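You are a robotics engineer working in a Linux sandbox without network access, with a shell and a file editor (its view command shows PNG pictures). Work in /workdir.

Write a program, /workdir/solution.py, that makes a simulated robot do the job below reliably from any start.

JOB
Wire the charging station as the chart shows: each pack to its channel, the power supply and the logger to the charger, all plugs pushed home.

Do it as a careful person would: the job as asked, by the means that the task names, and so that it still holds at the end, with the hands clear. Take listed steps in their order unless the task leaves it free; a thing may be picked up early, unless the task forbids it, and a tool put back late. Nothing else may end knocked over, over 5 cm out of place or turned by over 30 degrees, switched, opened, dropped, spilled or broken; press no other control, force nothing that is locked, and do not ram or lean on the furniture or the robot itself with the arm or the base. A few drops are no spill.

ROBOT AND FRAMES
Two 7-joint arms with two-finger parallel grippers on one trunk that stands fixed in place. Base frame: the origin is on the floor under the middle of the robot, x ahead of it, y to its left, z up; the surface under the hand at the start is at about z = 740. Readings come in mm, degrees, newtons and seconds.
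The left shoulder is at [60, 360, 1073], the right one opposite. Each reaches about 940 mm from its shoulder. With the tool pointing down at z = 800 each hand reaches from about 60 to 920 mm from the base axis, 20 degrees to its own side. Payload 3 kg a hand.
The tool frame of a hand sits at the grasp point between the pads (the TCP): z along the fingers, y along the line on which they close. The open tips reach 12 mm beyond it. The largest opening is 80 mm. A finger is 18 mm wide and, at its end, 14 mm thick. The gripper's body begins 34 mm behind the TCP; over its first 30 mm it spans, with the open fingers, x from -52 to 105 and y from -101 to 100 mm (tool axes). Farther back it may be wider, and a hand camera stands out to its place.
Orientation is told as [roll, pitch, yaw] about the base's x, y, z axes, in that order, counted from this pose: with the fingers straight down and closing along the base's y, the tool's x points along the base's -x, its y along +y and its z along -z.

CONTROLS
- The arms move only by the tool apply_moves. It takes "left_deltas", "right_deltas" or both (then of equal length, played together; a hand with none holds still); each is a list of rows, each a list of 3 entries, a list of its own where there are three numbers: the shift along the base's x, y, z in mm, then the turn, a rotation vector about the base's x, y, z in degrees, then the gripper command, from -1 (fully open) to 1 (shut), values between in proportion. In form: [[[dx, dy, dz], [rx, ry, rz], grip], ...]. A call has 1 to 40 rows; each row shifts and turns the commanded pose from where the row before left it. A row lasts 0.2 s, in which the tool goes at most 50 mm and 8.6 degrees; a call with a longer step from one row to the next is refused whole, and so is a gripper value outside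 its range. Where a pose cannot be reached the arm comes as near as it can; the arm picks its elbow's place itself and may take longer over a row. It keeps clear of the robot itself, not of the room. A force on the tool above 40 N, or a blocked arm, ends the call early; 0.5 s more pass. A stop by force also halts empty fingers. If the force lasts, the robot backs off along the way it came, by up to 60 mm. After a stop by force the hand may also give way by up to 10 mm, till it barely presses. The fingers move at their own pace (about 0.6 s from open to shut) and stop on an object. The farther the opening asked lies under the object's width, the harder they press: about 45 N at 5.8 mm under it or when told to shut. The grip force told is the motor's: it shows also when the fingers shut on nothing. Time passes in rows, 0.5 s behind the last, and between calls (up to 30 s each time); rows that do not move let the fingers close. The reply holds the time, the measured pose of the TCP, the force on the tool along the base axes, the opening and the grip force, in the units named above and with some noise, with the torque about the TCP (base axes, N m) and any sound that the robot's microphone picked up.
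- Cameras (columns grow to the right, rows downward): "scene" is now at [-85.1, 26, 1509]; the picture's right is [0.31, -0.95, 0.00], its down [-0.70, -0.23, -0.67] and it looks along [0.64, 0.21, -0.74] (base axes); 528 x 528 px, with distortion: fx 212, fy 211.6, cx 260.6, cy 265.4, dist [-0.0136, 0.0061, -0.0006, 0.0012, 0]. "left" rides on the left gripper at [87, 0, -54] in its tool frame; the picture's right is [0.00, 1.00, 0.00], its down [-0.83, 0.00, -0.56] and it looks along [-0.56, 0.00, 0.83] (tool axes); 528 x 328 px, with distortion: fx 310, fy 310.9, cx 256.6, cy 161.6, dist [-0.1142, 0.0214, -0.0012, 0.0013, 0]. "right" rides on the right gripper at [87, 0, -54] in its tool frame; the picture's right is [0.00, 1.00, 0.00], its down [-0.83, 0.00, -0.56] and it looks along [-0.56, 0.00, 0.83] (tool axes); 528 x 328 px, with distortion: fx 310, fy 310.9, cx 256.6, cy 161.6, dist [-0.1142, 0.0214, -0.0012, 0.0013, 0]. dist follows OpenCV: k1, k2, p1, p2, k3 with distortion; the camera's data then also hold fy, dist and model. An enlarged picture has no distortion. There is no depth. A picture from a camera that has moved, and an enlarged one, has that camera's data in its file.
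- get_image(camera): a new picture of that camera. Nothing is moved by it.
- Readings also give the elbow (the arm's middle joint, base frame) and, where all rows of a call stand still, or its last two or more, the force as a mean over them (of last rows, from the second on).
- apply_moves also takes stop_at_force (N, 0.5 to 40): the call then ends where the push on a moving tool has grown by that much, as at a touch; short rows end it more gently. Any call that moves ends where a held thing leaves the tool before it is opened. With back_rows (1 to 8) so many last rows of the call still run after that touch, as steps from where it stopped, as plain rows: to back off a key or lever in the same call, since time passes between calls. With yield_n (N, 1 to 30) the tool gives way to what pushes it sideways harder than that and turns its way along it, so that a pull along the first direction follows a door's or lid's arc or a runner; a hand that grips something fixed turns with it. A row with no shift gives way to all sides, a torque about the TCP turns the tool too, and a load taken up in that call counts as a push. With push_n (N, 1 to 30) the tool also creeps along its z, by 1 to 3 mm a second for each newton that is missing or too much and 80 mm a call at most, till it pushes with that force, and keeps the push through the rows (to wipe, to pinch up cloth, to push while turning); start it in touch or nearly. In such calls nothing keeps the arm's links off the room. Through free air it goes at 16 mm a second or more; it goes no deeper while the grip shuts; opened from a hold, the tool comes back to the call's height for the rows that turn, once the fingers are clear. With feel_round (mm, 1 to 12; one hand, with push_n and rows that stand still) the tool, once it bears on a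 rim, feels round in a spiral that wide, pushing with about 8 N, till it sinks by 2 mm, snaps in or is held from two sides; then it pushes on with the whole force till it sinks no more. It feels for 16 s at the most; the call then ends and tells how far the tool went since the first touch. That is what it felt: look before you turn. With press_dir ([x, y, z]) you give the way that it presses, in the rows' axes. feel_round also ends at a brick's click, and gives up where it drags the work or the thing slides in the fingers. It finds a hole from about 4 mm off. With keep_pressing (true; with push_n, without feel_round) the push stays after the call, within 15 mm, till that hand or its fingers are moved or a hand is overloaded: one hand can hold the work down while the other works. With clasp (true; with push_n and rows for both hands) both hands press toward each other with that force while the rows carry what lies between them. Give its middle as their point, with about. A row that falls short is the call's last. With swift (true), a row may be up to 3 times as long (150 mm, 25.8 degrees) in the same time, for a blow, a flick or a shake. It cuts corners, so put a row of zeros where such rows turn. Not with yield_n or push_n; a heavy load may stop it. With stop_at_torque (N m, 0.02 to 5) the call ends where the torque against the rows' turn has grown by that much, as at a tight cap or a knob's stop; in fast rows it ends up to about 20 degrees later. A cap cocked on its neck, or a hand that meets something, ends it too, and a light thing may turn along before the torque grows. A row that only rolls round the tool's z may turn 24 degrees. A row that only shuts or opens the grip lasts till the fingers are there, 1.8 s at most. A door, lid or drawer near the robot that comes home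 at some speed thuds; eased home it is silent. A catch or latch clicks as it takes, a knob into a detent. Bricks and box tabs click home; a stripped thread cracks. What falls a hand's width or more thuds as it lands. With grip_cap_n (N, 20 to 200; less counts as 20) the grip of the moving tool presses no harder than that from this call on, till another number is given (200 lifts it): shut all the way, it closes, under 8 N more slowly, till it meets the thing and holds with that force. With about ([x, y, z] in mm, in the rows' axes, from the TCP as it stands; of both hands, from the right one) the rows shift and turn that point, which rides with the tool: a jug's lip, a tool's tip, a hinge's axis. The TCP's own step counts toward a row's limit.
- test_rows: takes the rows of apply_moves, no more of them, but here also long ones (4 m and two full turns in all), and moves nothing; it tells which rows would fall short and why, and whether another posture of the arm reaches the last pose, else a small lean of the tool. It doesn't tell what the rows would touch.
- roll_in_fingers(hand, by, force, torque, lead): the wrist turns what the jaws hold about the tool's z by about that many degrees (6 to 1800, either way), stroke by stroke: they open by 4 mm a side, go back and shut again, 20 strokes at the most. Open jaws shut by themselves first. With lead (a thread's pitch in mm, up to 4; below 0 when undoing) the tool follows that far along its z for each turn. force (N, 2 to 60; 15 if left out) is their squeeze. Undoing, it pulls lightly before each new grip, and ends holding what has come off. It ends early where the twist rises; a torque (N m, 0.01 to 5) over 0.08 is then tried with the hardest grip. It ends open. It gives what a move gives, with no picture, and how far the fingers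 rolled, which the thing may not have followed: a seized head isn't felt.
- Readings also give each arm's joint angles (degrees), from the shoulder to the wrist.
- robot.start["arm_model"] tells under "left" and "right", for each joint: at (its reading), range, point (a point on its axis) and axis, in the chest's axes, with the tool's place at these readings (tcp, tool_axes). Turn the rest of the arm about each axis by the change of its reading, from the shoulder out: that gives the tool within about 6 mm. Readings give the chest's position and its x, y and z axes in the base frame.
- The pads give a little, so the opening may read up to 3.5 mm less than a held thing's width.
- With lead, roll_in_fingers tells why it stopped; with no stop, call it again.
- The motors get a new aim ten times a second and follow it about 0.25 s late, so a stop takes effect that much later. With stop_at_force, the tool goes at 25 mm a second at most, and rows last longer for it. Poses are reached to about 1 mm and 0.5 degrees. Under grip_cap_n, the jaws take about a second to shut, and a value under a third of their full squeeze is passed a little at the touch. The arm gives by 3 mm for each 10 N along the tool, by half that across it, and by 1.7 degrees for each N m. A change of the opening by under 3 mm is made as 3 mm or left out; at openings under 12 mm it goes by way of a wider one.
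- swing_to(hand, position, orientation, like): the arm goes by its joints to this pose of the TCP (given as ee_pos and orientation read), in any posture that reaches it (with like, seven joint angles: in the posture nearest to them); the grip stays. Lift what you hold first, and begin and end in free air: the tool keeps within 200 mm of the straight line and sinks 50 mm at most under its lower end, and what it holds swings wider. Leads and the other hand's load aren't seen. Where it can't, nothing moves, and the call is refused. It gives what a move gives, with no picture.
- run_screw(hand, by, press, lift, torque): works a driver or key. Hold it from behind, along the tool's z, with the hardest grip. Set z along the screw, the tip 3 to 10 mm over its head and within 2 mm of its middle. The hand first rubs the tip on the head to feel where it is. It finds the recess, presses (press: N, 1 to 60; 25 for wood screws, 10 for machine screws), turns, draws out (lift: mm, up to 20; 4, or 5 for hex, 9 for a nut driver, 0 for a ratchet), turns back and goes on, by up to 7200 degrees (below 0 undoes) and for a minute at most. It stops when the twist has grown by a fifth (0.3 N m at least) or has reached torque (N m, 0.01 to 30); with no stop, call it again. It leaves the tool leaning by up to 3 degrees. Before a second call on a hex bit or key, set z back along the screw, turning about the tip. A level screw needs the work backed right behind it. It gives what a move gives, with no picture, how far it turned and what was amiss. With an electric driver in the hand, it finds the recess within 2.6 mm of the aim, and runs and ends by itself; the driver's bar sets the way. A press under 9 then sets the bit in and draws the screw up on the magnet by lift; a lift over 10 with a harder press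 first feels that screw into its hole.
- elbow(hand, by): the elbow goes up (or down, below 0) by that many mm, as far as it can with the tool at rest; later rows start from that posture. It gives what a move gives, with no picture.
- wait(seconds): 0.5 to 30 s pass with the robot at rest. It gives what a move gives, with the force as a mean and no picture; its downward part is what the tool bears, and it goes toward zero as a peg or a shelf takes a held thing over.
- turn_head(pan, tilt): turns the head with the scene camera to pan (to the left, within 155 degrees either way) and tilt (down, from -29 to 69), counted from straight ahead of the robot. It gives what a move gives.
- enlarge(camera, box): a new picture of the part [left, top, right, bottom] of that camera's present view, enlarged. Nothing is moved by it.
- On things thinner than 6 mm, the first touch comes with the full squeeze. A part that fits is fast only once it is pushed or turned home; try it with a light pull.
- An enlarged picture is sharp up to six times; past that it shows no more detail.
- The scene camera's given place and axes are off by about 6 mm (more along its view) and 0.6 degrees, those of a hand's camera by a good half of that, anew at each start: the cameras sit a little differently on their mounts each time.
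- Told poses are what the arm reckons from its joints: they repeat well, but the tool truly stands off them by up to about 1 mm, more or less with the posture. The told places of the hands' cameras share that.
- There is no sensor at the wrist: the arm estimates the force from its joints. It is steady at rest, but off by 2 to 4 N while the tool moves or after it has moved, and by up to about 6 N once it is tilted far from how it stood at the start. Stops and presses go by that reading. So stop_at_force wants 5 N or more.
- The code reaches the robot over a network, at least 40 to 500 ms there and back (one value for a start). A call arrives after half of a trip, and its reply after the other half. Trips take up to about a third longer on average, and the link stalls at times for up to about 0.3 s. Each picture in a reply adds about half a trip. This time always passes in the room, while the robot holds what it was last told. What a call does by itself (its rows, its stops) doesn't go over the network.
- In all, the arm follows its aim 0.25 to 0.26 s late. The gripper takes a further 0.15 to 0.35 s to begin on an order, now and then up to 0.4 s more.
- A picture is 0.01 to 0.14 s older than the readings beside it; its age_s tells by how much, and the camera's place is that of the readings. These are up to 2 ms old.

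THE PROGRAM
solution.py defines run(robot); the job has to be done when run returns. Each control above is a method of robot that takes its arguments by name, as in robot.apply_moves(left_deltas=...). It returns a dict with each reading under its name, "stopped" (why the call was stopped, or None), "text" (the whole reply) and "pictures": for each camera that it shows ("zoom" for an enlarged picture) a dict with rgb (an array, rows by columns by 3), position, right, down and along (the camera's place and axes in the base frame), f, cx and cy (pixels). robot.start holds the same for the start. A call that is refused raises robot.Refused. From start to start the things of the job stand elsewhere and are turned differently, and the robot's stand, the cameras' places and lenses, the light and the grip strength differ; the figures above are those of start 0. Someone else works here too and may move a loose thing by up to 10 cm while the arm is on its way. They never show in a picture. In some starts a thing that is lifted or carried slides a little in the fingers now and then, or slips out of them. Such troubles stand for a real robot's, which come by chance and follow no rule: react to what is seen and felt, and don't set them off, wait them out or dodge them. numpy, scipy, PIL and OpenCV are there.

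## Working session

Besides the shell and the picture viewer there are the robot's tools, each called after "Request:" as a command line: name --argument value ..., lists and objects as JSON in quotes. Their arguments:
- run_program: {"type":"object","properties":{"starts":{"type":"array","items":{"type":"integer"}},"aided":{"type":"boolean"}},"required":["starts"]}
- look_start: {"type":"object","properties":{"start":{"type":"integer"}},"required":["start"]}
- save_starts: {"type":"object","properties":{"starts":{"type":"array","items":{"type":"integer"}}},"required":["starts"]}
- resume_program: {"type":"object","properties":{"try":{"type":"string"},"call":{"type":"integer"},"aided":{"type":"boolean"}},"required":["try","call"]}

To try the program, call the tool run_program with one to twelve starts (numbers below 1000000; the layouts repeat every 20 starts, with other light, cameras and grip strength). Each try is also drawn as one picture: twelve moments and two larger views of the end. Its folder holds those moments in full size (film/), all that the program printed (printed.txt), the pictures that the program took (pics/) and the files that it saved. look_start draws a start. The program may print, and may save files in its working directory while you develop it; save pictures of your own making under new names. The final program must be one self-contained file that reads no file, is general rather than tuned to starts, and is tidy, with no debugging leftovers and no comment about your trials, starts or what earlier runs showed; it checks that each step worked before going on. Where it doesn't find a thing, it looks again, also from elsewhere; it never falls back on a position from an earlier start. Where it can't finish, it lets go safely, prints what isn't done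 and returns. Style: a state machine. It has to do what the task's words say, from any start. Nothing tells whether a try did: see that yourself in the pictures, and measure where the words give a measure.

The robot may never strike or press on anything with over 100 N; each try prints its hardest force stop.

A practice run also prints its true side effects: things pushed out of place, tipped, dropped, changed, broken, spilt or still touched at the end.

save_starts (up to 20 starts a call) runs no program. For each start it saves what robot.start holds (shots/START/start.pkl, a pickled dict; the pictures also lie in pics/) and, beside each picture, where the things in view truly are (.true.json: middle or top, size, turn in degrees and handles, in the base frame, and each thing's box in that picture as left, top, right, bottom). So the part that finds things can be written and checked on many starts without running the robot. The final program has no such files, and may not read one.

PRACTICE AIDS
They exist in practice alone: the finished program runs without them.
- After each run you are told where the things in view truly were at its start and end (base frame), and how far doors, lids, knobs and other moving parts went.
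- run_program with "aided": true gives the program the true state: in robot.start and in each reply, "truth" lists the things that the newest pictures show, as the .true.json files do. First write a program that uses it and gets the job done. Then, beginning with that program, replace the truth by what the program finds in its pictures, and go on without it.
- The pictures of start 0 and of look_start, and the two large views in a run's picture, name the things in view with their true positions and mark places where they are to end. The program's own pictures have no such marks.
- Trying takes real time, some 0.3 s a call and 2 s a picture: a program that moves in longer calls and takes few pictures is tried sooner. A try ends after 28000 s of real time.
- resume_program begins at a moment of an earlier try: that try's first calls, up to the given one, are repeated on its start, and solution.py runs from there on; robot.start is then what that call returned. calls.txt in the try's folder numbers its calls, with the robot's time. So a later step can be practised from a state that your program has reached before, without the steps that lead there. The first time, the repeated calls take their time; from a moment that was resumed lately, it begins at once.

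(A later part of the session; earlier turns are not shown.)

```bash
cd /workdir && cat src/e_plan.py src/f_robot.py
```

```text
# --------------------------------------------------------------------------
# Planning
# --------------------------------------------------------------------------
class Grasp:
    """A way to take a plug: the hand's pose on it, the opening, and where the hand is to take it."""

    def __init__(self, plug, way, cost, pose, opening, end=None):
        self.plug, self.way, self.pose, self.opening, self.end = plug, way, pose, opening, end
        self.arm = None
        self.hold = pose.inverse() @ plug.pose      # the plug in the hand's frame
        self.across = 0.0                           # how far the hand is set beside a cord
        self.entry = None                           # offset at which the shut fingers come down between raised cords
        self.slide = None                           # the way to draw the plug out before lifting it
        self.misses = 0                             # pushes that did not bring the plug home
        self.cost = cost + sum(2.5 + 5 * self.likeness(old) for old in plug.tries if old.way is way)

    def likeness(self, other):
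        return np.exp(-(norm(self.pose.pos - other.pose.pos) / 14) ** 2 - ((self.opening - other.opening) / 6) ** 2
                      - (wrap(self.pose.yaw - other.pose.yaw) / 25) ** 2)


def tip_drop(tilt):
    """How far the lowest edge of the fingers lies under the grasp point."""
    return FINGER_TIP * np.cos(np.radians(tilt)) + 9 * np.sin(np.radians(abs(tilt)))


def body_grasps(obstacles, plug, way):
    """Grasps on the plug's body with their costs. Fingertips may stand on cords, but none may come between them."""
    width = PLUG_SIZE[plug.kind][3]
    if way is Way.PLUG_IN:
        options = grid((0, -8, 8, -16, 16, -24, 24), (TILT, 21, 10), (-8, -11), (6, 3, 10), (0, -2.5, 2.5))
    else:
        options = grid((0, -15, 15, -30, 30, 180, 165, 195), (5, TILT, 24), (-5, -11, 1, 7), (6, 3, 10), [0])
    x, y, z = plug.pose.inverse()(obstacles.cords[obstacles.own > 30]).T
    overhung = (((x > 0) & (x < 23) & (abs(y) < width / 2 + 4) & (z > 4)).any()
                or obstacles.loose[obstacles.cells(plug.pose(grid((5, 11, 17), (-6, 0, 6), [0])))].max() > PLUG_HEIGHT + 1)
    grasps = []
    for askew, tilt, along, slack, across in options:
        skew = np.radians(abs(wrap(2 * askew) / 2))
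        opening = round(width / np.cos(skew) + 18 * np.tan(skew) + 2 * (slack + abs(across)))
        pose = Pose([*plug.pose([along, across, 0])[:2], tip_drop(tilt) + 1.0], turn(wrap(plug.pose.yaw + askew), -tilt))
        y, z, play = obstacles.cords_beside(pose, obstacles.own > 14)
        beyond = abs(y) - opening / 2
        nearest_raised, nearest = beyond[z > 6].min(initial=99), beyond.min(initial=99)
        least_play = play[(z > 6) & (beyond < FINGER + 1)].min(initial=999)
        if nearest_raised < 2 or least_play < 25 or abs(pose.yaw) > 115:
            continue
        rise, graze = obstacles.clearance(pose, opening)
        rise = max(rise, 3.3 * (nearest < FINGER + 2))
        highest = 5.3 - 9 * np.sin(np.radians(tilt)) - 1 if plug.kind == 'black' else 4.2
        if rise <= highest:
            cost = (2 * rise / highest + 0.25 * graze + np.interp(nearest_raised, (2, 7, 14, 22), (8, 4, 2.5, 0))
                    + 4 * ramp(least_play, 70, 25) + ramp(nearest, 21, 16) + 14 * skew ** 2 + 0.2 * abs(slack - 6)
                    + 0.15 * abs(across) + 0.08 * abs(tilt - options[0, 1]) + 0.12 * abs(along - options[0, 2])
                    + 3 * bool(plug.beneath))
            grasp = Grasp(plug, way, cost, pose.shifted([0, 0, rise]), opening)
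            square = Pose(plug.pose([along, 0, grasp.pose.pos[2] - PLUG_HEIGHT / 2]),
                          turn(plug.pose.yaw + 180 * round(askew / 180), -tilt))
            grasp.hold = square.inverse() @ plug.pose
            if overhung and along < 0:
                grasp.slide = -32 * plug.pose.axes[:, 0]
            grasps.append(grasp)
    return grasps


def spot_costs(obstacles, plug, places):
    """How bad each place would be for this plug to lie in."""
    x, y = places[..., 0], places[..., 1]
    return (np.interp(obstacles.room[obstacles.cells(places)], (0, 12, 20, 34), (16, 12, 4, 0))
            + 0.15 * np.maximum(x + 75, 0) + 0.05 * np.maximum(-190 - x, 0) + 0.2 * np.maximum(abs(y) - 335, 0)
            + 0.006 * abs(y - SOCKET_Y[plug.goal]) + 0.01 * norm(places - plug.pose.pos)
            + 0.03 * np.maximum(norm(places - plug.mate.tail) - 220, 0))


def best_pull(obstacles, plug, i):
    """The best way to draw a plug into the open by point i of its cord: (cost, shift of the hand)."""
    cord = plug.cord
    ahead = cord[i - 2] - cord[i + 2]
    heading = np.degrees(np.arctan2(ahead[1], ahead[0]))
    pulls = np.array([length * turn(direction)[:, 0] for length in (40, 60, 80, 105)
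                      for direction in (heading + 180, heading + 155, heading + 205, 180, 150, 210, 115, 245)])
    chain = np.repeat(np.vstack([cord[i::-max(2, i // 8)], plug.pose.pos])[None], len(pulls), 0)
    links = norm(np.diff(chain[0], axis=0))
    raised = obstacles.cords[(obstacles.cords[:, 2] > 9) & (obstacles.play < 999), :2]
    gaps = np.full(len(pulls), 99.0)
    for share in np.linspace(0.125, 1, 8):
        chain[:, 0] = cord[i] + share * pulls
        for n, link in enumerate(links):
            toward = chain[:, n + 1] - chain[:, n]
            chain[:, n + 1] = chain[:, n] + toward * (link / norm(toward))[:, None]
        gaps = np.minimum(gaps, norm(chain[:, :1, :2] - raised).min(1, initial=99) + np.maximum(25 - share * norm(pulls), 0))
    nose, (x, y, _) = chain[:, -1] - chain[:, -2], chain[:, 0].T
    strain = norm(chain[:, 0] - plug.mate.tail) - (CORD_LENGTH - STRIDE * i - 30)
    costs = (spot_costs(obstacles, plug, chain[:, -1]) + 2 * np.arctan2(nose[:, 1], nose[:, 0]) ** 2 + 7 * ramp(gaps, 14, 3)
             + 0.2 * np.maximum(TABLE_FRONT + 40 - x, 0) + 0.3 * np.maximum(x + 70, 0) + 0.2 * np.maximum(abs(y) - 350, 0)
             + np.maximum(strain, 0) * (0.1 if plug.mate.socket is None else 1))
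    return costs.min(), pulls[costs.argmin()]


def find_entry(y, play, opening):
    """Where shut fingers can come down between raised cords and push them aside: (cost, sideways offset)."""
    offsets = np.arange(-26.0, 27, 2)[:, None]
    gap = abs(y - offsets).min(1) - FINGER - CORD_RADIUS
    push = np.maximum(opening / 2 + FINGER + CORD_RADIUS - y * np.sign(y - offsets), 0)
    costs = 1 + 0.04 * abs(offsets[:, 0]) + 0.5 * np.maximum(6 - gap, 0) + 0.12 * push.max(1)
    costs[(gap < -1) | (push > 0.45 * play).any(1)] = np.inf
    return costs.min(), offsets[costs.argmin(), 0]


def cord_grasps(obstacles, plug):
    """Grasps on the cord behind the plug, each with the pull that brings the plug into the open."""
    cord, grasps = plug.cord, []
    for i in range(2, min(len(cord) - 3, 62), 2):
        if cord[i, 2] > 9:
            continue
        ahead = cord[i - 2] - cord[i + 2]
        heading = np.degrees(np.arctan2(ahead[1], ahead[0]))
        pull_cost, pull = best_pull(obstacles, plug, i)
        for askew, tilt, (opening, across) in itertools.product(
                (0, -15, 15), (0, 12), ((13, 0), (12, -3), (12, 3), (26, -8), (26, 8))):
            axes = turn(wrap(2 * (heading + askew)) / 2, -tilt)
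            opening += round(0.3 * abs(askew))
            pose = Pose([*cord[i, :2], tip_drop(tilt) + 0.4] + across * axes[:, 1], axes)
            y, z, play = obstacles.cords_beside(pose, abs(obstacles.own - STRIDE * i) > 24)
            beyond, low = abs(y) - opening / 2, z < 10
            along = low & (beyond < -2.5)
            overlap = FINGER + CORD_RADIUS - beyond[low & ~along].min(initial=99)
            if overlap > 2.5 or (play[along] < 999).any():
                continue
            rise, graze = obstacles.clearance(pose, opening)
            cost = (7 + 0.6 * pull_cost + 0.25 * graze + np.interp(overlap, (-5, 0, 2.5), (0, 2, 6)) + 3 * along.any()
                    + 0.05 * abs(askew) + 0.05 * tilt + 0.3 * abs(across) + 0.012 * STRIDE * i + 99 * rise)
            entry = None
            if (beyond[~low] < FINGER + 4).any():
                entry_cost, offset = find_entry(y[~low], play[~low], opening)
                entry = offset * axes[:, 1]
                cost += entry_cost + 99 * obstacles.clearance(pose.shifted(entry + [0, 0, 5]), 0)[0]
            if cost < 40:
                end = Pose(pose.pos + pull, turn(pose.yaw - np.clip(pose.yaw / 2, -15, 15), -tilt))
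                grasps.append(Grasp(plug, Way.PULL, cost, pose, opening, end))
                grasps[-1].entry, grasps[-1].across = entry, across
    return grasps


def choose_arm(grasps, arms, goal_of):
    """The cheapest of the grasps that an arm can reach, both on the table and at its goal."""
    best = None
    for grasp in sorted(grasps, key=lambda grasp: grasp.cost):
        if best and grasp.cost > best.cost:
            break
        poses = (grasp.pose, goal_of(grasp))
        margin, arm = max(((min(arm.reach(pose) for pose in poses), arm) for arm in arms), key=lambda pair: pair[0])
        grasp.cost += 0.04 * max(35 - margin, 0)
        if margin > 5 and (best is None or grasp.cost < best.cost):
            grasp.arm, best = arm, grasp
    return best


def find_spot(obstacles, plug, arm, arms):
    """The best place within this arm's reach to lay a plug down for the next grasp: (cost, place)."""
    spots = grid(range(-210, -59, 10), range(-340, 341, 10), [PLUG_HEIGHT / 2])
    costs = spot_costs(obstacles, plug, spots)
    upright = Pose([-8, 0, 9], turn(0, -TILT))
    inserter = max(arms, key=lambda other: other.reach(seated_pose(plug.goal) @ upright))
    n = next((n for n in np.argsort(costs) if min(a.reach(upright.shifted(spots[n])) for a in (arm, inserter)) > 30), 0)
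    return costs[n], spots[n]


def plan_grasp(table, plugs, plug, arms):
    """The best way to bring this plug nearer to its socket, or None."""
    obstacles = Obstacles(table, plugs, plug)
    seat = seated_pose(plug.goal)
    plans = [choose_arm(body_grasps(obstacles, plug, Way.PLUG_IN), arms, lambda grasp: seat @ grasp.hold.inverse())]
    if plans[0] is None or plans[0].cost > 7:
        shifts = body_grasps(obstacles, plug, Way.SHIFT)
        for arm in arms:
            cost, spot = find_spot(obstacles, plug, arm, arms)
            options = [copy.copy(grasp) for grasp in shifts]
            for grasp in options:
                backward = grasp.hold.axes[0, 0] < 0
                grasp.end = Pose(spot, turn(np.copysign(70, plug.pose.yaw) * backward)) @ grasp.hold.inverse()
                grasp.cost += 7 + 0.6 * cost + 4 * backward
            plans.append(choose_arm(options, [arm], lambda grasp: grasp.end))
        plans.append(choose_arm(cord_grasps(obstacles, plug), arms, lambda grasp: grasp.end))
    return min(filter(None, plans), key=lambda plan: plan.cost, default=None)


def likely_cord(first, second):
    """Roughly how the cord will come to lie between two plugs at these poses."""
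    tails = np.array([pose([-25, 0, 0]) for pose in (first, second)]) * [1, 1, 0]
    span = tails[0] - tails[1]
    side = np.array([0, np.copysign(1, span[1]), 0])
    back = np.cross(span, [0, 0, 1]) * -side[1] / max(norm(span), 1) - [1, 0, 0]
    back /= norm(back)
    bend = tails.mean(0) + back * np.sqrt(max((0.46 * CORD_LENGTH) ** 2 - (norm(span) / 2) ** 2, 900))
    across = np.cross([0, 0, 1], back) * -side[1]
    s = np.linspace(0, 1, 30)[:, None]
    legs = [(1 - s) ** 3 * tail + 3 * s * (1 - s) ** 2 * (tail - 65 * pose.axes[:, 0])
            + 3 * s ** 2 * (1 - s) * (bend + 40 * sign * across) + s ** 3 * bend
            for tail, pose, sign in zip(tails, (first, second), (1, -1))]
    for leg, pose in zip(legs, (first, second)):
        leg[:, 2] = hanging_height(pose, norm(leg - leg[0]))
    return np.vstack([legs[0], legs[1][::-1]])


def gap_to(cord, plug):
    """Distance from a plug's body to a cord, as seen from above."""
    return norm(cord[:, None, :2] - plug.pose(grid((-15, -5, 5), [0], [0]))[:, :2]).min()


def burial(cord, plug):
    """How much a raised cord along these points hinders the grasp of a plug; more so close to the sockets."""
    gap = gap_to(cord, plug) - 16 * ramp(plug.pose.pos[0], -70, -35)
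    return np.interp(gap, (6, 17, 30, 48), (11, 6, 1.2, 0))


def side_of(plug):
    """1 for the left end of a lead, -1 for the right one."""
    return np.copysign(1, plug.mate.pose.inverse()(plug.pose.pos)[1] - plug.pose.inverse()(plug.mate.pose.pos)[1])


def future_cord(lead, goals, moved):
    return likely_cord(*(seated_pose(goals[end]) if end in moved or end.socket is not None else end.pose for end in lead))


def move_cost(plug, lead, goals, moved, cord):
    """What a lead adds to the cost of plugging in a plug, once these of its ends were moved and it lies along cord."""
    socket_y = SOCKET_Y[goals[plug]]
    if plug in lead:
        if moved or plug.mate.socket is not None:
            return burial(cord[:20] if lead[1] is plug else cord[40:], plug)
        apart = (socket_y - plug.mate.pose.pos[1]) * side_of(plug)
        return 9 * ramp(apart, 25, -15) + 0.02 * max(apart - 200, 0)
    loose = [end for end in lead if end.socket is None and end not in moved]
    if moved:
        crossed = plug.cord is not None and norm(cord[:, None, :2] - plug.cord[:, :2]).min() < 8
        hindrance = burial(cord, plug)
    else:
        crossed = max(plug.under.get(end, 0) for end in lead)
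        cords = [end.cord for end in lead if end.cord is not None] or [cord]
        hindrance = max(9 * bool(plug.beneath & set(lead)), burial(np.vstack(cords), plug) * (0.3 if len(loose) == 2 else 1))
    hindrance += sum(5 * ramp(norm(end.pose.pos - plug.pose.pos), 38, 22) for end in loose)
    middle = (socket_y + SOCKET_Y[goals[plug.mate]]) / 2
    parting = abs(sum(SOCKET_Y[goals[end]] for end in lead) / 2 - middle)
    travel = 0.15 + 0.85 * ramp(abs(socket_y - plug.pose.pos[1]), 20, 200)
    first, last = sorted(((plug.pose.pos[1] + plug.mate.pose.pos[1]) / 2, middle))
    ploughed = ramp(min(last, cord[:, 1].max()) - max(first, cord[:, 1].min()), -20, 60)
    return (hindrance + crossed * travel * (0.5 + 3.5 * len(loose) + 9 * ramp(parting, 150, 320))
            + 1.2 * ploughed * len(loose) + 1.2 * (len(loose) == 1))


def share_sockets(leads, pairs):
    """All ways to give the leads their sockets, the left end to the left one: (cost, goal of each plug)."""
    fresh = [lead for lead in leads if all(end.socket is None for end in lead)]
    settled = {end: end.goal for lead in leads if lead not in fresh for end in lead}
    free = [sorted(pair) for pair in pairs if pair[0] not in settled.values()]
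    for share in itertools.permutations(free, len(fresh)):
        if all(lead[0].kind == SOCKET_KIND[pair[0]] for lead, pair in zip(fresh, share)):
            goals = {end: pair[int(side_of(end) < 0)] for lead, pair in zip(fresh, share) for end in lead}
            cost = sum(0.6 * ((end.pose.pos[1] - SOCKET_Y[goal]) / 100) ** 2 for end, goal in goals.items())
            yield cost, {**settled, **goals}


def rank_plugs(leads, pairs):
    """Search all orders of plugging in, for the one that tangles and buries least.

    Returns, for each loose plug, the cost of the whole job when it goes next, and the goals for that case.
    """
    loose = [end for lead in leads for end in lead if end.socket is None]
    states = np.arange(1 << len(loose))
    bits = {plug: 1 << n for n, plug in enumerate(loose)}
    options = {}
    shares = sorted(share_sockets(leads, pairs), key=lambda share: share[0])
    for cost, goals in [share for share in shares if share[0] < shares[0][0] + 8]:
        costs = np.zeros((len(loose), len(states)))
        for lead in leads:
            ends = [end for end in lead if end in bits]
            for moved in itertools.chain.from_iterable(itertools.combinations(ends, n) for n in range(3)):
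                cord = future_cord(lead, goals, moved)
                then = states & sum(bits[end] for end in ends) == sum(bits[end] for end in moved)
                costs[:, then] += np.array([move_cost(plug, lead, goals, moved, cord) for plug in loose])[:, None]
        steps = np.array([np.where(states & bits[plug], np.inf, row) for plug, row in zip(loose, costs)])
        after = np.array([states | bits[plug] for plug in loose])
        rest = np.zeros(len(states))
        for _ in loose:
            rest[:-1] = (steps + rest[after]).min(0)[:-1]
        for plug, step in zip(loose, costs[:, 0]):
            total = cost + step + rest[bits[plug]]
            if plug not in options or total < options[plug][0]:
                options[plug] = total, goals
    return sorted(((total, plug, goals) for plug, (total, goals) in options.items()), key=lambda option: option[0])


def plan_next(table, leads, pairs, arms):
    """The grasp that serves the whole job best, or None."""
    plugs = [plug for lead in leads for plug in lead]
    least, best = np.inf, None
    for total, plug, goals in rank_plugs([lead for lead in leads if all(end.pose for end in lead)], pairs):
        total += 0.7 * len(plug.tries)
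        if total < least and plug.seen and len(plug.tries) < MOST_TRIES:
            plug.goal = goals[plug]
            grasp = plan_grasp(table, plugs, plug, arms)
            if grasp and total + 0.3 * grasp.cost < least:
                least, best, mate_goal = total + 0.3 * grasp.cost, grasp, goals[plug.mate]
    if best:
        best.plug.mate.goal = mate_goal
    return best


# --------------------------------------------------------------------------
# The robot
# --------------------------------------------------------------------------
class Setback(Exception):
    """A step did not work out."""


class Link:
    """The robot, with its latest readings and the sounds that it has heard."""

    def __init__(self, robot):
        self.robot, self.readings, self.sounds = robot, robot.start, []

    def call(self, control, **arguments):
        try:
            reply = getattr(self.robot, control)(**arguments)
        except self.robot.Refused as refusal:
            raise Setback(f'{control} was refused: {refusal}')
        if 'left_ee_pos' in reply:
            self.readings = reply
        self.sounds += [line for line in reply['text'].splitlines() if line.startswith('heard')]
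        return reply

    def heard(self, sound):
        """How often this sound was heard since it was last asked for."""
        count = sum(line.count(sound) for line in self.sounds)
        self.sounds = [line.replace(sound, '') for line in self.sounds]
        return count

    def picture(self, camera, box=None):
        reply = self.call('enlarge', camera=camera, box=box) if box else self.call('get_image', camera=camera)
        return View(reply['pictures']['zoom' if box else camera])


class Arm:
    """One arm with its hand and camera. Poses are those of the hand in the station's frame."""

    def __init__(self, link, side):
        self.link, self.side = link, side
        self.frame = level_pose([0, 0, 0, 0])       # the station as this arm reckons it
        self.mount = None                           # correction of its camera's place
        self.opening = 80.0

    def reading(self, name):
        return self.link.readings[f'{self.side}_{name}']

    @property
    def told_pose(self):
        return Pose(self.reading('ee_pos'), turn(*self.reading('orientation')[::-1]))

    @property
    def pose(self):
        return self.frame.inverse() @ self.told_pose

    def reach(self, pose):
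        """How far this pose lies within the arm's outer and inner limits."""
        told = self.frame @ pose
        wrist = told([0, 0, 207]) - SHOULDER[self.side]
        along = wrist @ told.axes
        return min(719.4 - np.hypot(along[2], norm(along[:2]) - 88), norm(wrist[:2]) - 300)

    def rows(self, poses, step):
        rows, now, grip = [], self.told_pose, float(np.clip(1 - self.opening / 40, -1, 1))
        for pose in poses:
            goal = self.frame @ pose
            shift = goal.pos - now.pos
            spin = Rotation.from_matrix(goal.axes @ now.axes.T).as_rotvec(degrees=True)
            count = int(max(norm(shift) / step, norm(spin) / 7.5)) + 1
            rows += [[(shift / count).tolist(), (spin / count).tolist(), grip]] * count
            now = goal
        return rows + [[[0, 0, 0], [0, 0, 0], grip]]

    def play(self, rows, **options):
        """Run rows; returns whether they were stopped."""
        for first in range(0, len(rows), 40):
            if self.link.call('apply_moves', **{f'{self.side}_deltas': rows[first:first + 40]}, **options)['stopped']:
                return True
        return False

    def move(self, *poses, step=45.0, **options):
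        """Go through the poses and make sure that the last one is reached."""
        self.play(self.rows(poses, step), **options)
        miss = poses[-1].inverse() @ self.pose
        if norm(miss.pos) > 4 or Rotation.from_matrix(miss.axes).magnitude() > 0.06:
            raise Setback(f'the {self.side} hand did not get there')

    def feel(self, *poses, force, step=5.0):
        """Go through the poses until the hand touches something; returns whether it did."""
        return self.play(self.rows(poses, step), stop_at_force=force)

    def grip(self, opening):
        """Open or shut the fingers; returns the width that they come to."""
        self.opening = opening
        self.play(self.rows([], 1) * 2)
        return self.reading('width')

    def look(self, box=None):
        return self.link.picture(self.side, box).seen_from(self.frame, self.mount)

    def above(self, z):
        pose = self.pose
        return pose.shifted([0, 0, max(z - pose.pos[2], 0)])

    def parking(self):
        return self.frame.inverse() @ Pose(PARKING[self.side], np.eye(3))

    @property
    def parked(self):
        return norm(self.told_pose.pos - PARKING[self.side]) < 15

    def park(self):
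        if not self.parked:
            self.play(self.rows([self.above(HOVER_Z + 15), self.parking()], 45))
            if not self.parked:
                self.move(self.parking())
```

```bash
cd /workdir && cat src/g_job.py footer.py t6.py build.sh show.py
```

```text
# --------------------------------------------------------------------------
# The job
# --------------------------------------------------------------------------
class State(enum.Enum):
    FIND_STATION = enum.auto()
    READ_CHART = enum.auto()
    SURVEY = enum.auto()
    CHOOSE = enum.auto()
    CALIBRATE = enum.auto()
    APPROACH = enum.auto()
    TAKE = enum.auto()
    GAUGE = enum.auto()
    INSERT = enum.auto()
    RELEASE = enum.auto()
    LAY_DOWN = enum.auto()
    PINCH = enum.auto()
    PULL = enum.auto()
    PRESS = enum.auto()
    RECOVER = enum.auto()
    FINISH = enum.auto()
    DONE = enum.auto()


class Job:
    """The state machine: each state has a method of its name that returns the next state."""
    MOST_STEPS = 700
    HEAD_POSES = ((20, 45), (-15, 45), (55, 45), (20, 25), (-50, 45), (20, 62))

    def __init__(self, robot):
        self.link = Link(robot)
        self.arms = [Arm(self.link, side) for side in PARKING]
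        self.frame = self.mount = self.scene = self.pack_colours = self.table = self.grasp = None
        self.pairs = []         # sockets that are to be joined
        self.leads = [(Plug(kind), Plug(kind)) for kind in ['yellow'] * len(PACKS) + ['black', 'white']]
        for a, b in self.leads:
            a.mate, b.mate = b, a
        self.plugs = [plug for lead in self.leads for plug in lead]
        self.head_poses = iter(self.HEAD_POSES)
        self.pops = 0           # plugs heard to come out and not yet found
        self.fruitless_looks = 0
        self.setbacks_in_a_row = 0

    def run(self):
        state = State.FIND_STATION
        for step in itertools.count():
            if state is State.DONE:
                return
            if step > self.MOST_STEPS and state is State.CHOOSE or self.setbacks_in_a_row > 14:
                state = State.FINISH
            try:
                state = getattr(self, state.name.lower())()
            except Setback as setback:
                print(f'{state.name}: {setback}')
                self.setbacks_in_a_row += 1
                state = State.RECOVER

    # ---- getting to know the place ----

    def find_station(self):
        for arm in self.arms:
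            arm.park()
        self.scene = self.link.picture('scene')
        frame, scores = search_station(self.scene, grid(range(400, 1050, 14), range(-600, 700, 14), range(-12, 13, 4)), [(3, 3, 0.8)])
        if scores.max(1).min() > 0.25:
            self.frame, self.mount = frame, None
            views = self.scene_tiles()
            for view in views:
                frame, _ = search_station(view, np.r_[frame.pos[:2], frame.yaw] + grid(*[range(-30, 31, 3)] * 2, [0]), [])
            self.frame, self.mount, sightings = fit_station(views, frame, (6, 0.6))
            scores = sum(pack_scores(view, np.array([[*self.frame.pos[:2], self.frame.yaw]]))[0] for view in views)
            self.pack_colours = [list(PACK_HUES)[n] for n in scores.argmax(1)]
            if len({k for _, k, _ in sightings}) >= 8 and len(set(self.pack_colours)) == len(PACKS):
                for arm in self.arms:
                    arm.frame = self.frame
                return State.READ_CHART
        return self.look_elsewhere('the station')

    def read_chart(self):
        scene = self.scene.seen_from(self.frame, self.mount)
        for radius in (270, 340, 220):
            view = self.link.picture('scene', scene.box_round(np.mean(CHART_CORNERS, 0), radius))
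            colours = read_chart(view.seen_from(self.frame, self.mount))
            if colours:
                self.pairs = [(PACKS[self.pack_colours.index(colour)], channel) for colour, channel in zip(colours, CHANNELS)]
                self.pairs += [(SUPPLY, DC_IN), (LOGGER, LOG)]
                print('The chart gives channels 1 to 4 to:', ', '.join(colours))
                return State.SURVEY
        return self.look_elsewhere('the chart')

    def look_elsewhere(self, missing):
        pan, tilt = next(self.head_poses, (None, None))
        if pan is None:
            print(f'Could not make out {missing}.')
            return State.FINISH
        self.link.call('turn_head', pan=pan, tilt=tilt)
        return State.FIND_STATION

    def scene_tiles(self):
        scene = self.scene.seen_from(self.frame, self.mount)
        return [self.link.picture('scene', scene.box_round(np.array([-150.0, y, 0]), 255)) for y in (200, -200)]

    def calibrate(self):
        """Find where the hand's camera sits, from its own finger pads, and where the sockets are for this arm."""
        arm = self.grasp.arm
        outward = 1 if arm.side == 'left' else -1
        pads = []
        for n, y in enumerate((230, 230, 140, 140, 310, 310)):
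            arm.opening = (80, 30)[n % 2]
            arm.move(Pose([-200, outward * y, 75], turn()))
            opening = arm.grip(arm.opening)
            view = self.link.picture(arm.side, [84, 216, 444, 328])
            corners = [find_pad(view.seen_from(arm.told_pose), side, opening) for side in (-1, 1)]
            pads += [(view, arm.told_pose, *corner) for corner in corners if corner]
            if len(pads) >= 4:
                break
        else:
            raise Setback('the finger pads were not found')
        arm.opening = 80
        views, frame = [], arm.frame
        for x, y, z in ((-70, 195, 100), (-42, 250, 82), (-42, 90, 82), (-42, -70, 82), (-42, -230, 82)):
            pose = Pose([x, outward * y, z], turn(0, -TILT))
            if arm.reach(pose) < 5:
                break
            arm.move(pose)
            views.append(self.link.picture(arm.side))
            if len(views) == 1:
                around = np.r_[frame.pos[:2], frame.yaw] + grid(range(-45, 46, 3), range(-45, 46, 3), [0])
                arm.frame, _ = search_station(views[0], around, [(0.75, 0.75, 0)])
        frame, mount, sightings = fit_station(views, arm.frame, (3, 0.35), pads)
        if len(sightings) < 2 * len(views) + 1 or norm(frame.pos - self.frame.pos) > 50:
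            arm.frame = self.frame
            raise Setback('the sockets were not found')
        arm.frame, arm.mount = frame, mount
        return State.APPROACH

    # ---- deciding ----

    def survey(self):
        """Look the table over: with the head's camera, or from a hand if that showed nothing to do."""
        for arm in self.arms:
            arm.park()
        viewpoint = self.fruitless_looks % 4
        if viewpoint < 2:
            views = [view.seen_from(self.frame, self.mount) for view in self.scene_tiles()]
        else:
            arm = self.arms[viewpoint - 2]
            arm.move(Pose([-220, 130 if arm.side == 'left' else -130, 300], turn(0, 10)))
            views = [arm.look()]
            arm.park()
        self.table = TableMap(views, (-380, 20), (-480, 450), 1.0)
        for kind in PLUG_SIZE:
            match_plugs(self.table, [plug for plug in self.plugs if plug.kind == kind])
        sort_layers(self.table, self.plugs)
        raise_cords(self.table, self.plugs)
        pops = self.link.heard('pop')
        self.pops += pops
        for plug in self.plugs:
            plug.firm = plug.socket is not None and (not self.pops or plug.firm and not pops)
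        return State.CHOOSE

    def choose(self):
        """Pick the next plug: one that may have come out, else a loose one, else one to press once more."""
        seated = [plug for plug in self.plugs if plug.socket is not None]
        to_press = [plug for plug in seated if len(plug.tries) < 3
                    and (not plug.firm or len(seated) == len(self.plugs) and not plug.pressed)]
        if to_press:
            plug = max(to_press, key=lambda plug: plug.socket - 12 if plug.firm else plug.doubt)
            pose = plug.pose @ Pose([-11, 0, 9], turn(0, -TILT))
            self.grasp = Grasp(plug, Way.PRESS, 0, pose, PLUG_SIZE[plug.kind][3] + 8)
            self.grasp.arm = max(self.arms, key=lambda arm: min(arm.reach(pose), 40) + (not arm.parked))
        elif len(seated) == len(self.plugs):
            return State.FINISH
        else:
            self.pops *= not all(plug.firm for plug in seated)
            self.grasp = plan_next(self.table, self.leads, self.pairs, self.arms)
        if self.grasp is None:
            self.fruitless_looks += 1
            return State.SURVEY if self.fruitless_looks < 5 else State.FINISH
        self.fruitless_looks = 0
        self.grasp.plug.tries.append(self.grasp)
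        for arm in self.arms:
            if arm is not self.grasp.arm:
                arm.park()
        return State.APPROACH if self.grasp.arm.mount else State.CALIBRATE

    # ---- taking a plug ----

    def approach(self):
        """Hover over the plug and see that it still lies where it was."""
        grasp, arm, plug = self.grasp, self.grasp.arm, self.grasp.plug
        arm.opening = grasp.opening
        arm.move(arm.above(HOVER_Z), grasp.pose.shifted([0, 0, HOVER_Z - grasp.pose.pos[2]]))
        if grasp.way is Way.PRESS:
            return State.PRESS
        x, y, _ = grasp.pose.pos
        near = TableMap([arm.look()], (x - 65, x + 55), (y - 60, y + 60), 0.4)
        if grasp.way is Way.PULL:
            shift = near.centre_on_cord(plug.kind, grasp.pose.shifted(-grasp.across * grasp.pose.axes[:, 1]))
            if shift is None:
                raise Setback(f'the cord of the {plug.kind} plug is not where it was')
            grasp.pose = grasp.pose.shifted(shift)
            return State.PINCH
        pose = near.refit_plug(plug.kind, plug.pose)
        if pose is None:
            raise Setback(f'the {plug.kind} plug is not where it was')
        grasp.pose = pose @ plug.pose.inverse() @ grasp.pose
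        return State.TAKE

    def shut_on(self, width):
        """Shut the fingers, and make sure that they are down and hold one thing of about this width."""
        grasp, arm, plug = self.grasp, self.grasp.arm, self.grasp.plug
        for other in self.plugs:
            other.pressed = False
        plug.handled = plug.mate.handled = True
        if arm.pose.pos[2] > grasp.pose.pos[2] + 5:
            raise Setback(f'something is in the way of the {plug.kind} plug')
        if not 1 < arm.grip(0) < width + 1.2:
            raise Setback(f'the fingers did not get a clean hold of the {plug.kind} lead')

    def take(self):
        grasp, arm = self.grasp, self.grasp.arm
        if arm.feel(grasp.pose.shifted([0, 0, 45]), grasp.pose, force=8):
            arm.play(arm.rows([arm.pose.shifted([0, 0, 0.8])], 1))
        grasp.hold = grasp.hold.shifted((grasp.pose.pos - arm.pose.pos)[2] * grasp.pose.axes[2])
        self.shut_on(PLUG_SIZE[grasp.plug.kind][3])
        if grasp.slide is not None:
            arm.feel(arm.pose.shifted([0, 0, 4]), arm.pose.shifted(grasp.slide + [0, 0, 4]), force=10)
        return State.GAUGE if grasp.way is Way.PLUG_IN and self.holds_squarely() else State.LAY_DOWN

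    def holds_squarely(self):
        return -2.6 < self.grasp.arm.reading('width') - PLUG_SIZE[self.grasp.plug.kind][3] < 0.6

    def carry(self, pose):
        """Lift the plug, clear of the station, and bring the hand to a pose."""
        arm = self.grasp.arm
        lifted = arm.above(CARRY_Z)
        arm.move(arm.above(CARRY_Z - 20), lifted.shifted([min(-55 - lifted.pos[0], 0), 0, 0]), pose, step=22)
        if arm.reading('width') < 1:
            raise Setback(f'the {self.grasp.plug.kind} plug slipped out')

    # ---- plugging it in ----

    def gauge(self):
        """See how the plug sits in the fingers. Black and white show best against the bare table."""
        grasp, arm, plug = self.grasp, self.grasp.arm, self.grasp.plug
        if plug.kind == 'yellow':
            self.carry(Pose([-55, SOCKET_Y[plug.goal], CARRY_Z], turn(0, -grasp.hold.pitch)))
        else:
            self.carry(Pose([-140, np.clip(SOCKET_Y[plug.goal], -290, 290), CARRY_Z], turn()))
        view = self.link.picture(arm.side, [185, 208, 335, 328]).seen_from(arm.told_pose, arm.mount)
        grasp.hold, outline = gauge_plug(view, plug.kind, grasp.hold)
        finger_gap = PLUG_SIZE[plug.kind][1] - grasp.hold.inverse()([9, 0, -FINGER_TIP])[0]
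        fit = (outline > LEAST_OUTLINE[plug.kind] and self.holds_squarely() and finger_gap > 1
               and 4 < grasp.hold.pitch < 35 and arm.reach(self.seat_pose()) > 0)
        return State.INSERT if fit else State.LAY_DOWN

    def seat_pose(self):
        """The hand's pose when the plug that it holds is home."""
        hold, plug = self.grasp.hold, self.grasp.plug
        tilt = np.clip(hold.pitch, 10, 30)
        seat = seated_pose(plug.goal)
        nose = [PLUG_SIZE[plug.kind][2] - 2, 0, 0]
        return Pose(seat(nose) - turn(0, -tilt) @ hold(nose), turn(0, -tilt))

    def insert(self):
        arm, plug = self.grasp.arm, self.grasp.plug
        seat = self.seat_pose()
        _, shoulder, tip, _ = PLUG_SIZE[plug.kind]
        before = seat.shifted([shoulder - tip - 5, 0, 0])
        arm.move(before.shifted([-20, 0, 16]), before.shifted([-8, 0, 0]), before, step=14)
        if arm.reading('width') < 1:
            raise Setback(f'the {plug.kind} plug slipped out')
        if self.push_home(seat):
            return State.RELEASE
        arm.move(arm.pose.shifted([-18, 0, 0]), step=4)
        self.grasp.misses += 1
        return State.GAUGE if self.grasp.misses < 2 else State.LAY_DOWN

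    def push_home(self, seat):
        """Push straight; if the plug bears on the rim, feel for the hole. True once it has snapped in."""
        arm = self.grasp.arm
        self.link.heard('snap')
        arm.feel(seat.shifted([-6, 0, 0]), seat.shifted([12, 0, 0]), force=24, step=1.3)
        if self.link.heard('snap'):
            return True
        if arm.pose.pos[0] < seat.pos[0] - 4.5:
            arm.play(arm.rows([], 1) * 10, push_n=28, press_dir=arm.frame.axes[:, 0].tolist(), feel_round=4)
            if self.link.heard('snap'):
                return True
        if arm.pose.pos[0] > seat.pos[0] - 6:
            arm.feel(arm.pose.shifted([16, 0, 0]), force=34, step=1.0)
        return self.link.heard('snap')

    def release(self):
        arm, plug = self.grasp.arm, self.grasp.plug
        arm.grip(PLUG_SIZE[plug.kind][3] + 8)
        plug.socket, plug.pose, plug.tries = plug.goal, seated_pose(plug.goal), []
        only_pressed, plug.firm, plug.pressed = plug.firm, True, True
        self.setbacks_in_a_row = 0
        arm.move(arm.pose.shifted([-2, 0, 25]), arm.above(HOVER_Z).shifted([-4, 0, 0]))
        return State.CHOOSE if only_pressed and not all(other.pressed for other in self.plugs) else State.SURVEY

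    def press(self):
        """Push a plug home once more. One that may have come out has to snap in to be trusted."""
        grasp, arm, plug = self.grasp, self.grasp.arm, self.grasp.plug
        arm.feel(grasp.pose, force=8)
        arm.grip(0)
        if self.holds_squarely():
            self.link.heard('snap')
            arm.feel(arm.pose.shifted([16, 0, 0]), force=20, step=1.5)
            if plug.firm or self.link.heard('snap'):
                self.pops = max(self.pops - (not plug.firm), 0)
                return State.RELEASE
            self.pops += self.link.heard('pop')
            seat = arm.pose
            arm.move(seat.shifted([-8, 0, 0]), step=2)
            was_home = self.link.heard('pop')
            if was_home and self.push_home(seat):
                return State.RELEASE
            self.pops += was_home
        elif arm.reading('width') > 6:
            raise Setback(f'the fingers did not get a clean hold of a {plug.kind} plug')
        self.pops = max(self.pops - 1, 0)
        plug.socket, plug.firm, plug.handled = None, False, True
        if not self.holds_squarely():
            raise Setback(f'a {plug.kind} plug has come out')
        return State.GAUGE

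    # ---- making a plug easier to take ----

    def lay_down(self):
        grasp, arm, plug = self.grasp, self.grasp.arm, self.grasp.plug
        if grasp.end is None:
            plug.pose = arm.pose @ grasp.hold
            _, spot = find_spot(Obstacles(self.table, self.plugs, plug), plug, arm, self.arms)
            grasp.end = Pose(spot, turn(0, max(grasp.hold.pitch - 24, 0))) @ grasp.hold.inverse()
        end = grasp.end.shifted([0, 0, max(tip_drop(grasp.end.pitch) - grasp.end.pos[2], 0) + 1.5])
        self.carry(end.shifted([0, 0, CARRY_Z - end.pos[2]]))
        arm.feel(end, force=8)
        plug.pose = arm.pose @ grasp.hold
        arm.grip(arm.reading('width') + 10)
        return State.SURVEY

    def pinch(self):
        """Take the cord behind a plug; shut fingers first push raised cords aside."""
        grasp, arm = self.grasp, self.grasp.arm
        low = grasp.pose.shifted([0, 0, 5])
        if grasp.entry is None:
            arm.feel(low.shifted([0, 0, 40]), low, force=8)
        else:
            arm.grip(0)
            entry = low.shifted(grasp.entry)
            if arm.feel(entry.shifted([0, 0, 45]), entry, entry, low, force=8):
                raise Setback('the fingers did not get down between the cords')
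            arm.grip(grasp.opening)
        arm.feel(grasp.pose.shifted([0, 0, -5]), force=6, step=1)
        self.shut_on(4 * CORD_RADIUS)
        return State.PULL

    def pull(self):
        """Draw the cord along, slowly and gently enough to leave the other plugs in their sockets."""
        grasp, arm, plug = self.grasp, self.grasp.arm, self.grasp.plug
        arm.play(arm.rows([arm.pose.shifted([0, 0, 3])], 2))
        arm.feel(arm.pose.shifted([0, 0, 5]), grasp.end.shifted([0, 0, 8]), force=6, step=1.6)
        plug.pose = plug.pose.shifted((arm.pose.pos - grasp.pose.pos) * [1, 1, 0])
        arm.grip(13)
        return State.SURVEY

    # ---- trouble, and the end ----

    def let_go(self):
        """Set down whatever a hand holds, open it and bring both hands clear."""
        for arm in self.arms:
            if arm.opening == 0 and arm.reading('width') > 1 and arm.pose.pos[2] > 25:
                back = arm.pose.shifted([min(-60 - arm.pose.pos[0], 0), 0, 0])
                arm.feel(back, force=15)
                arm.feel(arm.pose.shifted([0, 0, 19 - arm.pose.pos[2]]), force=8)
            if arm.opening == 0:
                arm.grip(max(arm.reading('width') + 10, 24))
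            arm.park()

    def recover(self):
        self.let_go()
        return State.SURVEY if self.pairs else State.FIND_STATION

    def finish(self):
        try:
            self.let_go()
        except Setback as setback:
            print(f'The hands could not be parked: {setback}')
        home = {plug.socket for plug in self.plugs if plug.firm}
        empty = [SOCKET_NAMES[k] for k in range(len(SOCKET_Y)) if k not in home]
        print('Not done: no plug is home in ' + ', '.join(empty) if empty else 'All twelve plugs are home.')
        return State.DONE


def run(robot):
    Job(robot).run()


# ======================= development harness =======================
import pickle, time as _time
np.set_printoptions(precision=1, suppress=True, linewidth=200)
_LOG = []
import builtins as _b
_F = []
def print(*a, **k):
    if not _F: _F.append(open('log.txt', 'w'))
    _b.print(*a, file=_F[0], flush=True)
    if a and str(a[0]).startswith(('Not done', 'All twelve', 'Could not', 'SUMMARY')): _b.print(*a)
_N = [0]
class _Proxy:
    def __init__(s, robot): s._r = robot; s.start = robot.start; s.Refused = robot.Refused; s.n = 0; s.truth = []
    def __getattr__(s, name):
        def call(**kw):
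            s.n += 1
            if s.n > 650: raise RuntimeError('call limit')
            try: r = getattr(s._r, name)(**kw)
            except s._r.Refused as e:
                print('   REFUSED', e); raise
            if 'pictures' in r and r['pictures']: s.truth = r.get('truth', [])
            if name == 'apply_moves':
                h = 'left' if 'left_deltas' in kw else 'right'; arm = _JOB[0].arms[h == 'right']; p = arm.frame.inverse() @ Pose(r[h + '_ee_pos'], turn(*r[h + '_orientation'][::-1]))
                extra = [x for x in r['text'].split('\n') if not x.startswith(('t:', 'left_', 'right_', 'chest', 'head')) and 'joints allow' not in x]
                print(f'   c{s.n} t{r["t"]} {h[0]} n{len(kw[h + "_deltas"])}', p.pos, 'y%.0f p%.1f' % (p.yaw, p.pitch), 'w', r[h + '_width'], 'F', r[h + '_wrist_force'], {k: v for k, v in kw.items() if 'deltas' not in k and k != 'press_dir'} or '', (r['stopped'] or '')[:90], extra or '')
            return r
        return call
_JOB = [None]
_STATES = {}
def _pp(p): return p and (p.pos, p.axes)
def _save(name, im, q=88):
    cv2.imwrite(name + '.jpg', np.ascontiguousarray(np.clip(im, 0, 255).astype(np.uint8)[:, :, ::-1]), [cv2.IMWRITE_JPEG_QUALITY, q])
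def _im(x, gain=1): return np.ascontiguousarray(np.clip(x * gain, 0, 255).astype(np.uint8))
def _poly(im, uv, c, closed=False): cv2.polylines(im, [np.round(uv).astype(np.int32)], closed, c, 1)
def _hull(im, uv, c): cv2.polylines(im, [cv2.convexHull(np.round(uv).astype(np.int32))], True, c, 1)
def _tag(): return 'd%03d' % _JOB[0].link.robot.n
def _wrap_state(name):
    f = getattr(Job, name)
    def g(self):
        t = _time.process_time()
        print(f'{name.upper()} @c{self.link.robot.n}')
        try: return f(self)
        finally:
            if name == 'choose': _draw_choice(self)
            if name == 'calibrate': a = self.grasp.arm; print('   frame', a.frame.pos, a.frame.yaw, 'mount', a.mount and a.mount.pos)
            if _time.process_time() - t > 6: print('   cpu %.1f' % (_time.process_time() - t))
    setattr(Job, name, g)
def _draw_choice(job):
    if job.table is None: return
    T = job.table; im = _im(T.rgb); g = job.grasp
    if g and g.way is Way.PRESS and g.plug.firm: return print(f'    -> - {g.plug.kind} SECURE goal {g.plug.goal} {g.arm.side} cost 0')
    _STATES[job.link.robot.n] = dict(plugs=[dict(kind=p.kind, pose=_pp(p.pose), seen=p.seen, socket=p.socket, goal=p.goal, whole=p.whole, handled=p.handled) for p in job.plugs], frame=_pp(job.frame), mount=_pp(job.mount), arms=[(_pp(a.frame), _pp(a.mount)) for a in job.arms], cam=T.camera.pos)
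    cols = [(0, 0, 255), (0, 200, 255), (255, 0, 255), (0, 160, 0), (0, 255, 0), (120, 60, 255)]
    for n, lead in enumerate(job.leads):
        for m, p in enumerate(lead):
            if p.seen:
                _hull(im, T.project(p.pose(plug_corners(p.kind))), cols[n])
                u = T.project(p.pose([30, 0, 0]) if p.socket is None else p.pose([-30, 12, -25])); cv2.putText(im, f'{n}{"ab"[m]}' + ('C' if bool(p.beneath) else ''), (int(u[0]) - 8, int(u[1])), 0, 0.4, cols[n], 1)
            if p.cord is not None and (m == 0 or not p.whole): _poly(im, T.project(p.cord), cols[n])
    g = job.grasp
    print('   ', ' '.join(f'{n // 2}{"ab"[n % 2]}:' + (f'S{p.socket}' + '?' * (not p.firm) if p.socket is not None else '(%.0f,%.0f,%.0f)' % (*p.pose.pos[:2], p.pose.yaw) if p.seen else 'UNSEEN') + '!' * (not p.whole) + 'C' * bool(p.beneath) for n, p in enumerate(job.plugs)))
    if g and not all(p.firm for p in job.plugs):
        n = job.plugs.index(g.plug)
        print(f'    -> {n // 2}{"ab"[n % 2]} {g.plug.kind} {g.way.name} goal {g.plug.goal} {g.arm.side} cost %.1f' % g.cost, g.pose.pos, 'yaw %.0f tilt %.0f open %.0f' % (g.pose.yaw, -g.pose.pitch, g.opening), g.end.pos if g.end else '', 'SLIDE' * (g.slide is not None), 'ENTRY %s' % g.entry if g.entry is not None else '')
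        for s in (-1, 1): _hull(im, T.project(g.pose(grid((-9, 9), (s * g.opening / 2, s * (g.opening / 2 + 14)), [-12]))), (255, 255, 255))
        if g.entry is not None: _hull(im, T.project(g.pose.shifted(g.entry)(grid((-9, 9), (-14, 14), [-12]))), (255, 255, 0))
        if g.end: _poly(im, T.project([g.pose.pos * [1, 1, 0], g.end.pos * [1, 1, 0]]), (255, 255, 255))
    cv2.putText(im, _tag() + (' ' + g.way.name if g else ''), (5, 390), 0, 0.6, (255, 255, 0), 1)
    _save(_tag() + '_survey', im)
for _s in State:
    if _s is not State.DONE: _wrap_state(_s.name.lower())
_gauge = gauge_plug
def gauge_plug(view, kind, expected):
    p, q = _gauge(view, kind, expected)
    job = _JOB[0]; im = _im(view.rgb.astype(np.float32), 1.4)
    for c, w, m, a in plug_parts(kind, 0.5)[:2]: _hull(im, view.project(p(m)), (0, 255, 255))
    w = job.grasp.arm.told_pose @ p
    T = [t for t in job.link.robot.truth if 'plug' in t['name'] and norm(np.array(t['centre']) - w.pos) < 15]
    print('    gauge', kind, 'exp', expected.pos, '%.1f' % expected.pitch, 'got', p.pos, '%.1f' % p.pitch, 'q %.1f' % q, *(('err', w.pos - T[0]['centre'], 'pitch %.1f' % w.pitch, T[0].get('tilt')) if T else ()))
    _save(_tag() + '_gauge', im); return p, q
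_fit = TableMap.fit_plug
def _fit_plug(self, kind, fields, spacing, starts):
    p, q = _fit(self, kind, fields, spacing, starts)
    if self.step < 0.9:
        job = _JOB[0]; im = _im(self.rgb, 1.3); _hull(im, self.project(p(plug_corners(kind))), (0, 255, 255)); _save(_tag() + '_near', im)
        old = job.grasp.plug.pose
        print('    near', kind, p.pos[:2], '%.0f' % p.yaw, 'shift', (p.pos - old.pos)[:2], '%.0f' % wrap(p.yaw - old.yaw), 'q %.2f' % q)
    return p, q
TableMap.fit_plug = _fit_plug
_fs = fit_station
def fit_station(views, frame, spread, pads=(), **kw):
    r = _fs(views, frame, spread, pads, **kw)
    print('    fit_station from', frame.pos, 'to', r[0].pos, '%.2f' % r[0].yaw, 'mount', r[1].pos, Rotation.from_matrix(r[1].axes).as_rotvec(degrees=True) * 10, 'pads', len(pads), 'sightings', [k for _, k, _ in r[2]])
    return r
def run(robot):
    _JOB[0] = job = Job(_Proxy(robot))
    try:
        _EXTRA(job) if '_EXTRA' in globals() else job.run()
    finally:
        pickle.dump(_STATES, open('states.pkl', 'wb'))

_push = Job.push_home
def _push_home(self, seat):
    r = _push(self, seat); p = self.grasp.arm.pose
    print('    push', self.grasp.plug.kind, self.grasp.plug.goal, self.grasp.arm.side, 'OK' if r else 'FAILED', 'dev', p.pos - seat.pos)
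    return r
Job.push_home = _push_home
_rank = rank_plugs
def rank_plugs(leads, pairs):
    r = _rank(leads, pairs); P = _JOB[0].plugs
    print('    rank', ' '.join(f'{P.index(p) // 2}{"ab"[P.index(p) % 2]}>{g[p]}:%.1f' % t for t, p, g in r[:6]))
    return r
from dev import *
import sys,os,types
os.makedirs('tmp/o',exist_ok=True); 
F=pickle.load(open('tmp/frames.pkl','rb'))
S=types.ModuleType('S'); exec(compile(open('solution.py').read(),'/workdir/solution.py','exec'),S.__dict__)
data={s:coll(s) for s in map(int,sys.argv[1:])}
os.chdir('tmp/o')
for s,L in data.items():
    f=F[s]; fr=S.Pose(f[0],f[1]); vs=[S.View(pic(L[n])).seen_from(fr,S.Pose(f[2],f[3])) for n in('t0','t1')]
    R=types.SimpleNamespace(start={},Refused=Exception); job=S.Job(S._Proxy(R)); S._JOB[0]=job; job.link.robot.n=s
    for a in job.arms: a.frame=fr
    job.pairs=[(2,4),(1,5),(10,6),(9,7),(0,3),(11,8)]
    t=time.time(); job.table=S.TableMap(vs,(-380,20),(-480,450),1.0)
    for kind in S.PLUG_SIZE:
        S.match_plugs(job.table,[p for p in job.plugs if p.kind==kind])
    S.sort_layers(job.table,job.plugs)
    S.raise_cords(job.table,job.plugs); t1=time.time()
    job.choose(); print('   time %.1f %.1f'%(t1-t,time.time()-t1), [p.goal for p in job.plugs])
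#!/bin/bash
# build.sh dev|final [extra]
cd /workdir
if [ "$1" = final ]; then cat src/*.py > solution.py; else cat src/*.py footer.py $2 > solution.py; fi
python3 -c "import ast;ast.parse(open('solution.py').read())" && wc -l solution.py
import sys,re,glob,os,cv2,numpy as np
from tools_m import montage
def brief(d):
    out=[];cur=''
    for l in open(d+'/log.txt'):
        l=l.rstrip()
        m=re.match(r'CHOOSE @c(\d+)',l)
        if m:
            if cur: out.append(cur)
            cur='c'+m[1]; continue
        if l.startswith('    -> '):
            t=l.split(); cur+=' %s %s %s>%s %s %s'%(t[1],t[2][0],t[3],t[5],t[6][0],t[8])+(' SLIDE' if 'SLIDE' in l else '')
        elif l.startswith('    push'): cur+=' |'+('ok' if ' OK' in l else 'MISS'+l[l.index('['):])
        elif l.startswith('LAY_DOWN @') : cur+=' |laydown'
        elif re.match(r'[A-Z_]+: ',l): cur+=' |'+l
        elif l.startswith('   c') and 'pop' in l: cur+=' |POP@'+l.split()[0]
        elif l.startswith('   c') and 'thud' in l: cur+=' |THUD@'+l.split()[0]
        elif l.startswith('   c') and 'feel_round' in l: cur+=' |feel'
        elif 'UNSEEN' in l: cur+=' (unseen %s)'%','.join(re.findall(r'(\d[ab]):UNSEEN',l))
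        elif l.startswith(('Not done','All twelve','Could')): cur+=' |'+l
    out.append(cur); return out
if __name__=='__main__':
    d=glob.glob('runs/'+sys.argv[1].replace('_','_start'))[0]
    if len(sys.argv)==2: print('\n'.join(brief(d)))
    else:
        fs=[f'{d}/d{int(n):03d}_survey.jpg' if n.isdigit() else f'{d}/{n}' for n in sys.argv[2:]]
        montage(fs,'tmp/m.png',2,0.9 if len(fs)>2 else 1.0,False)
```

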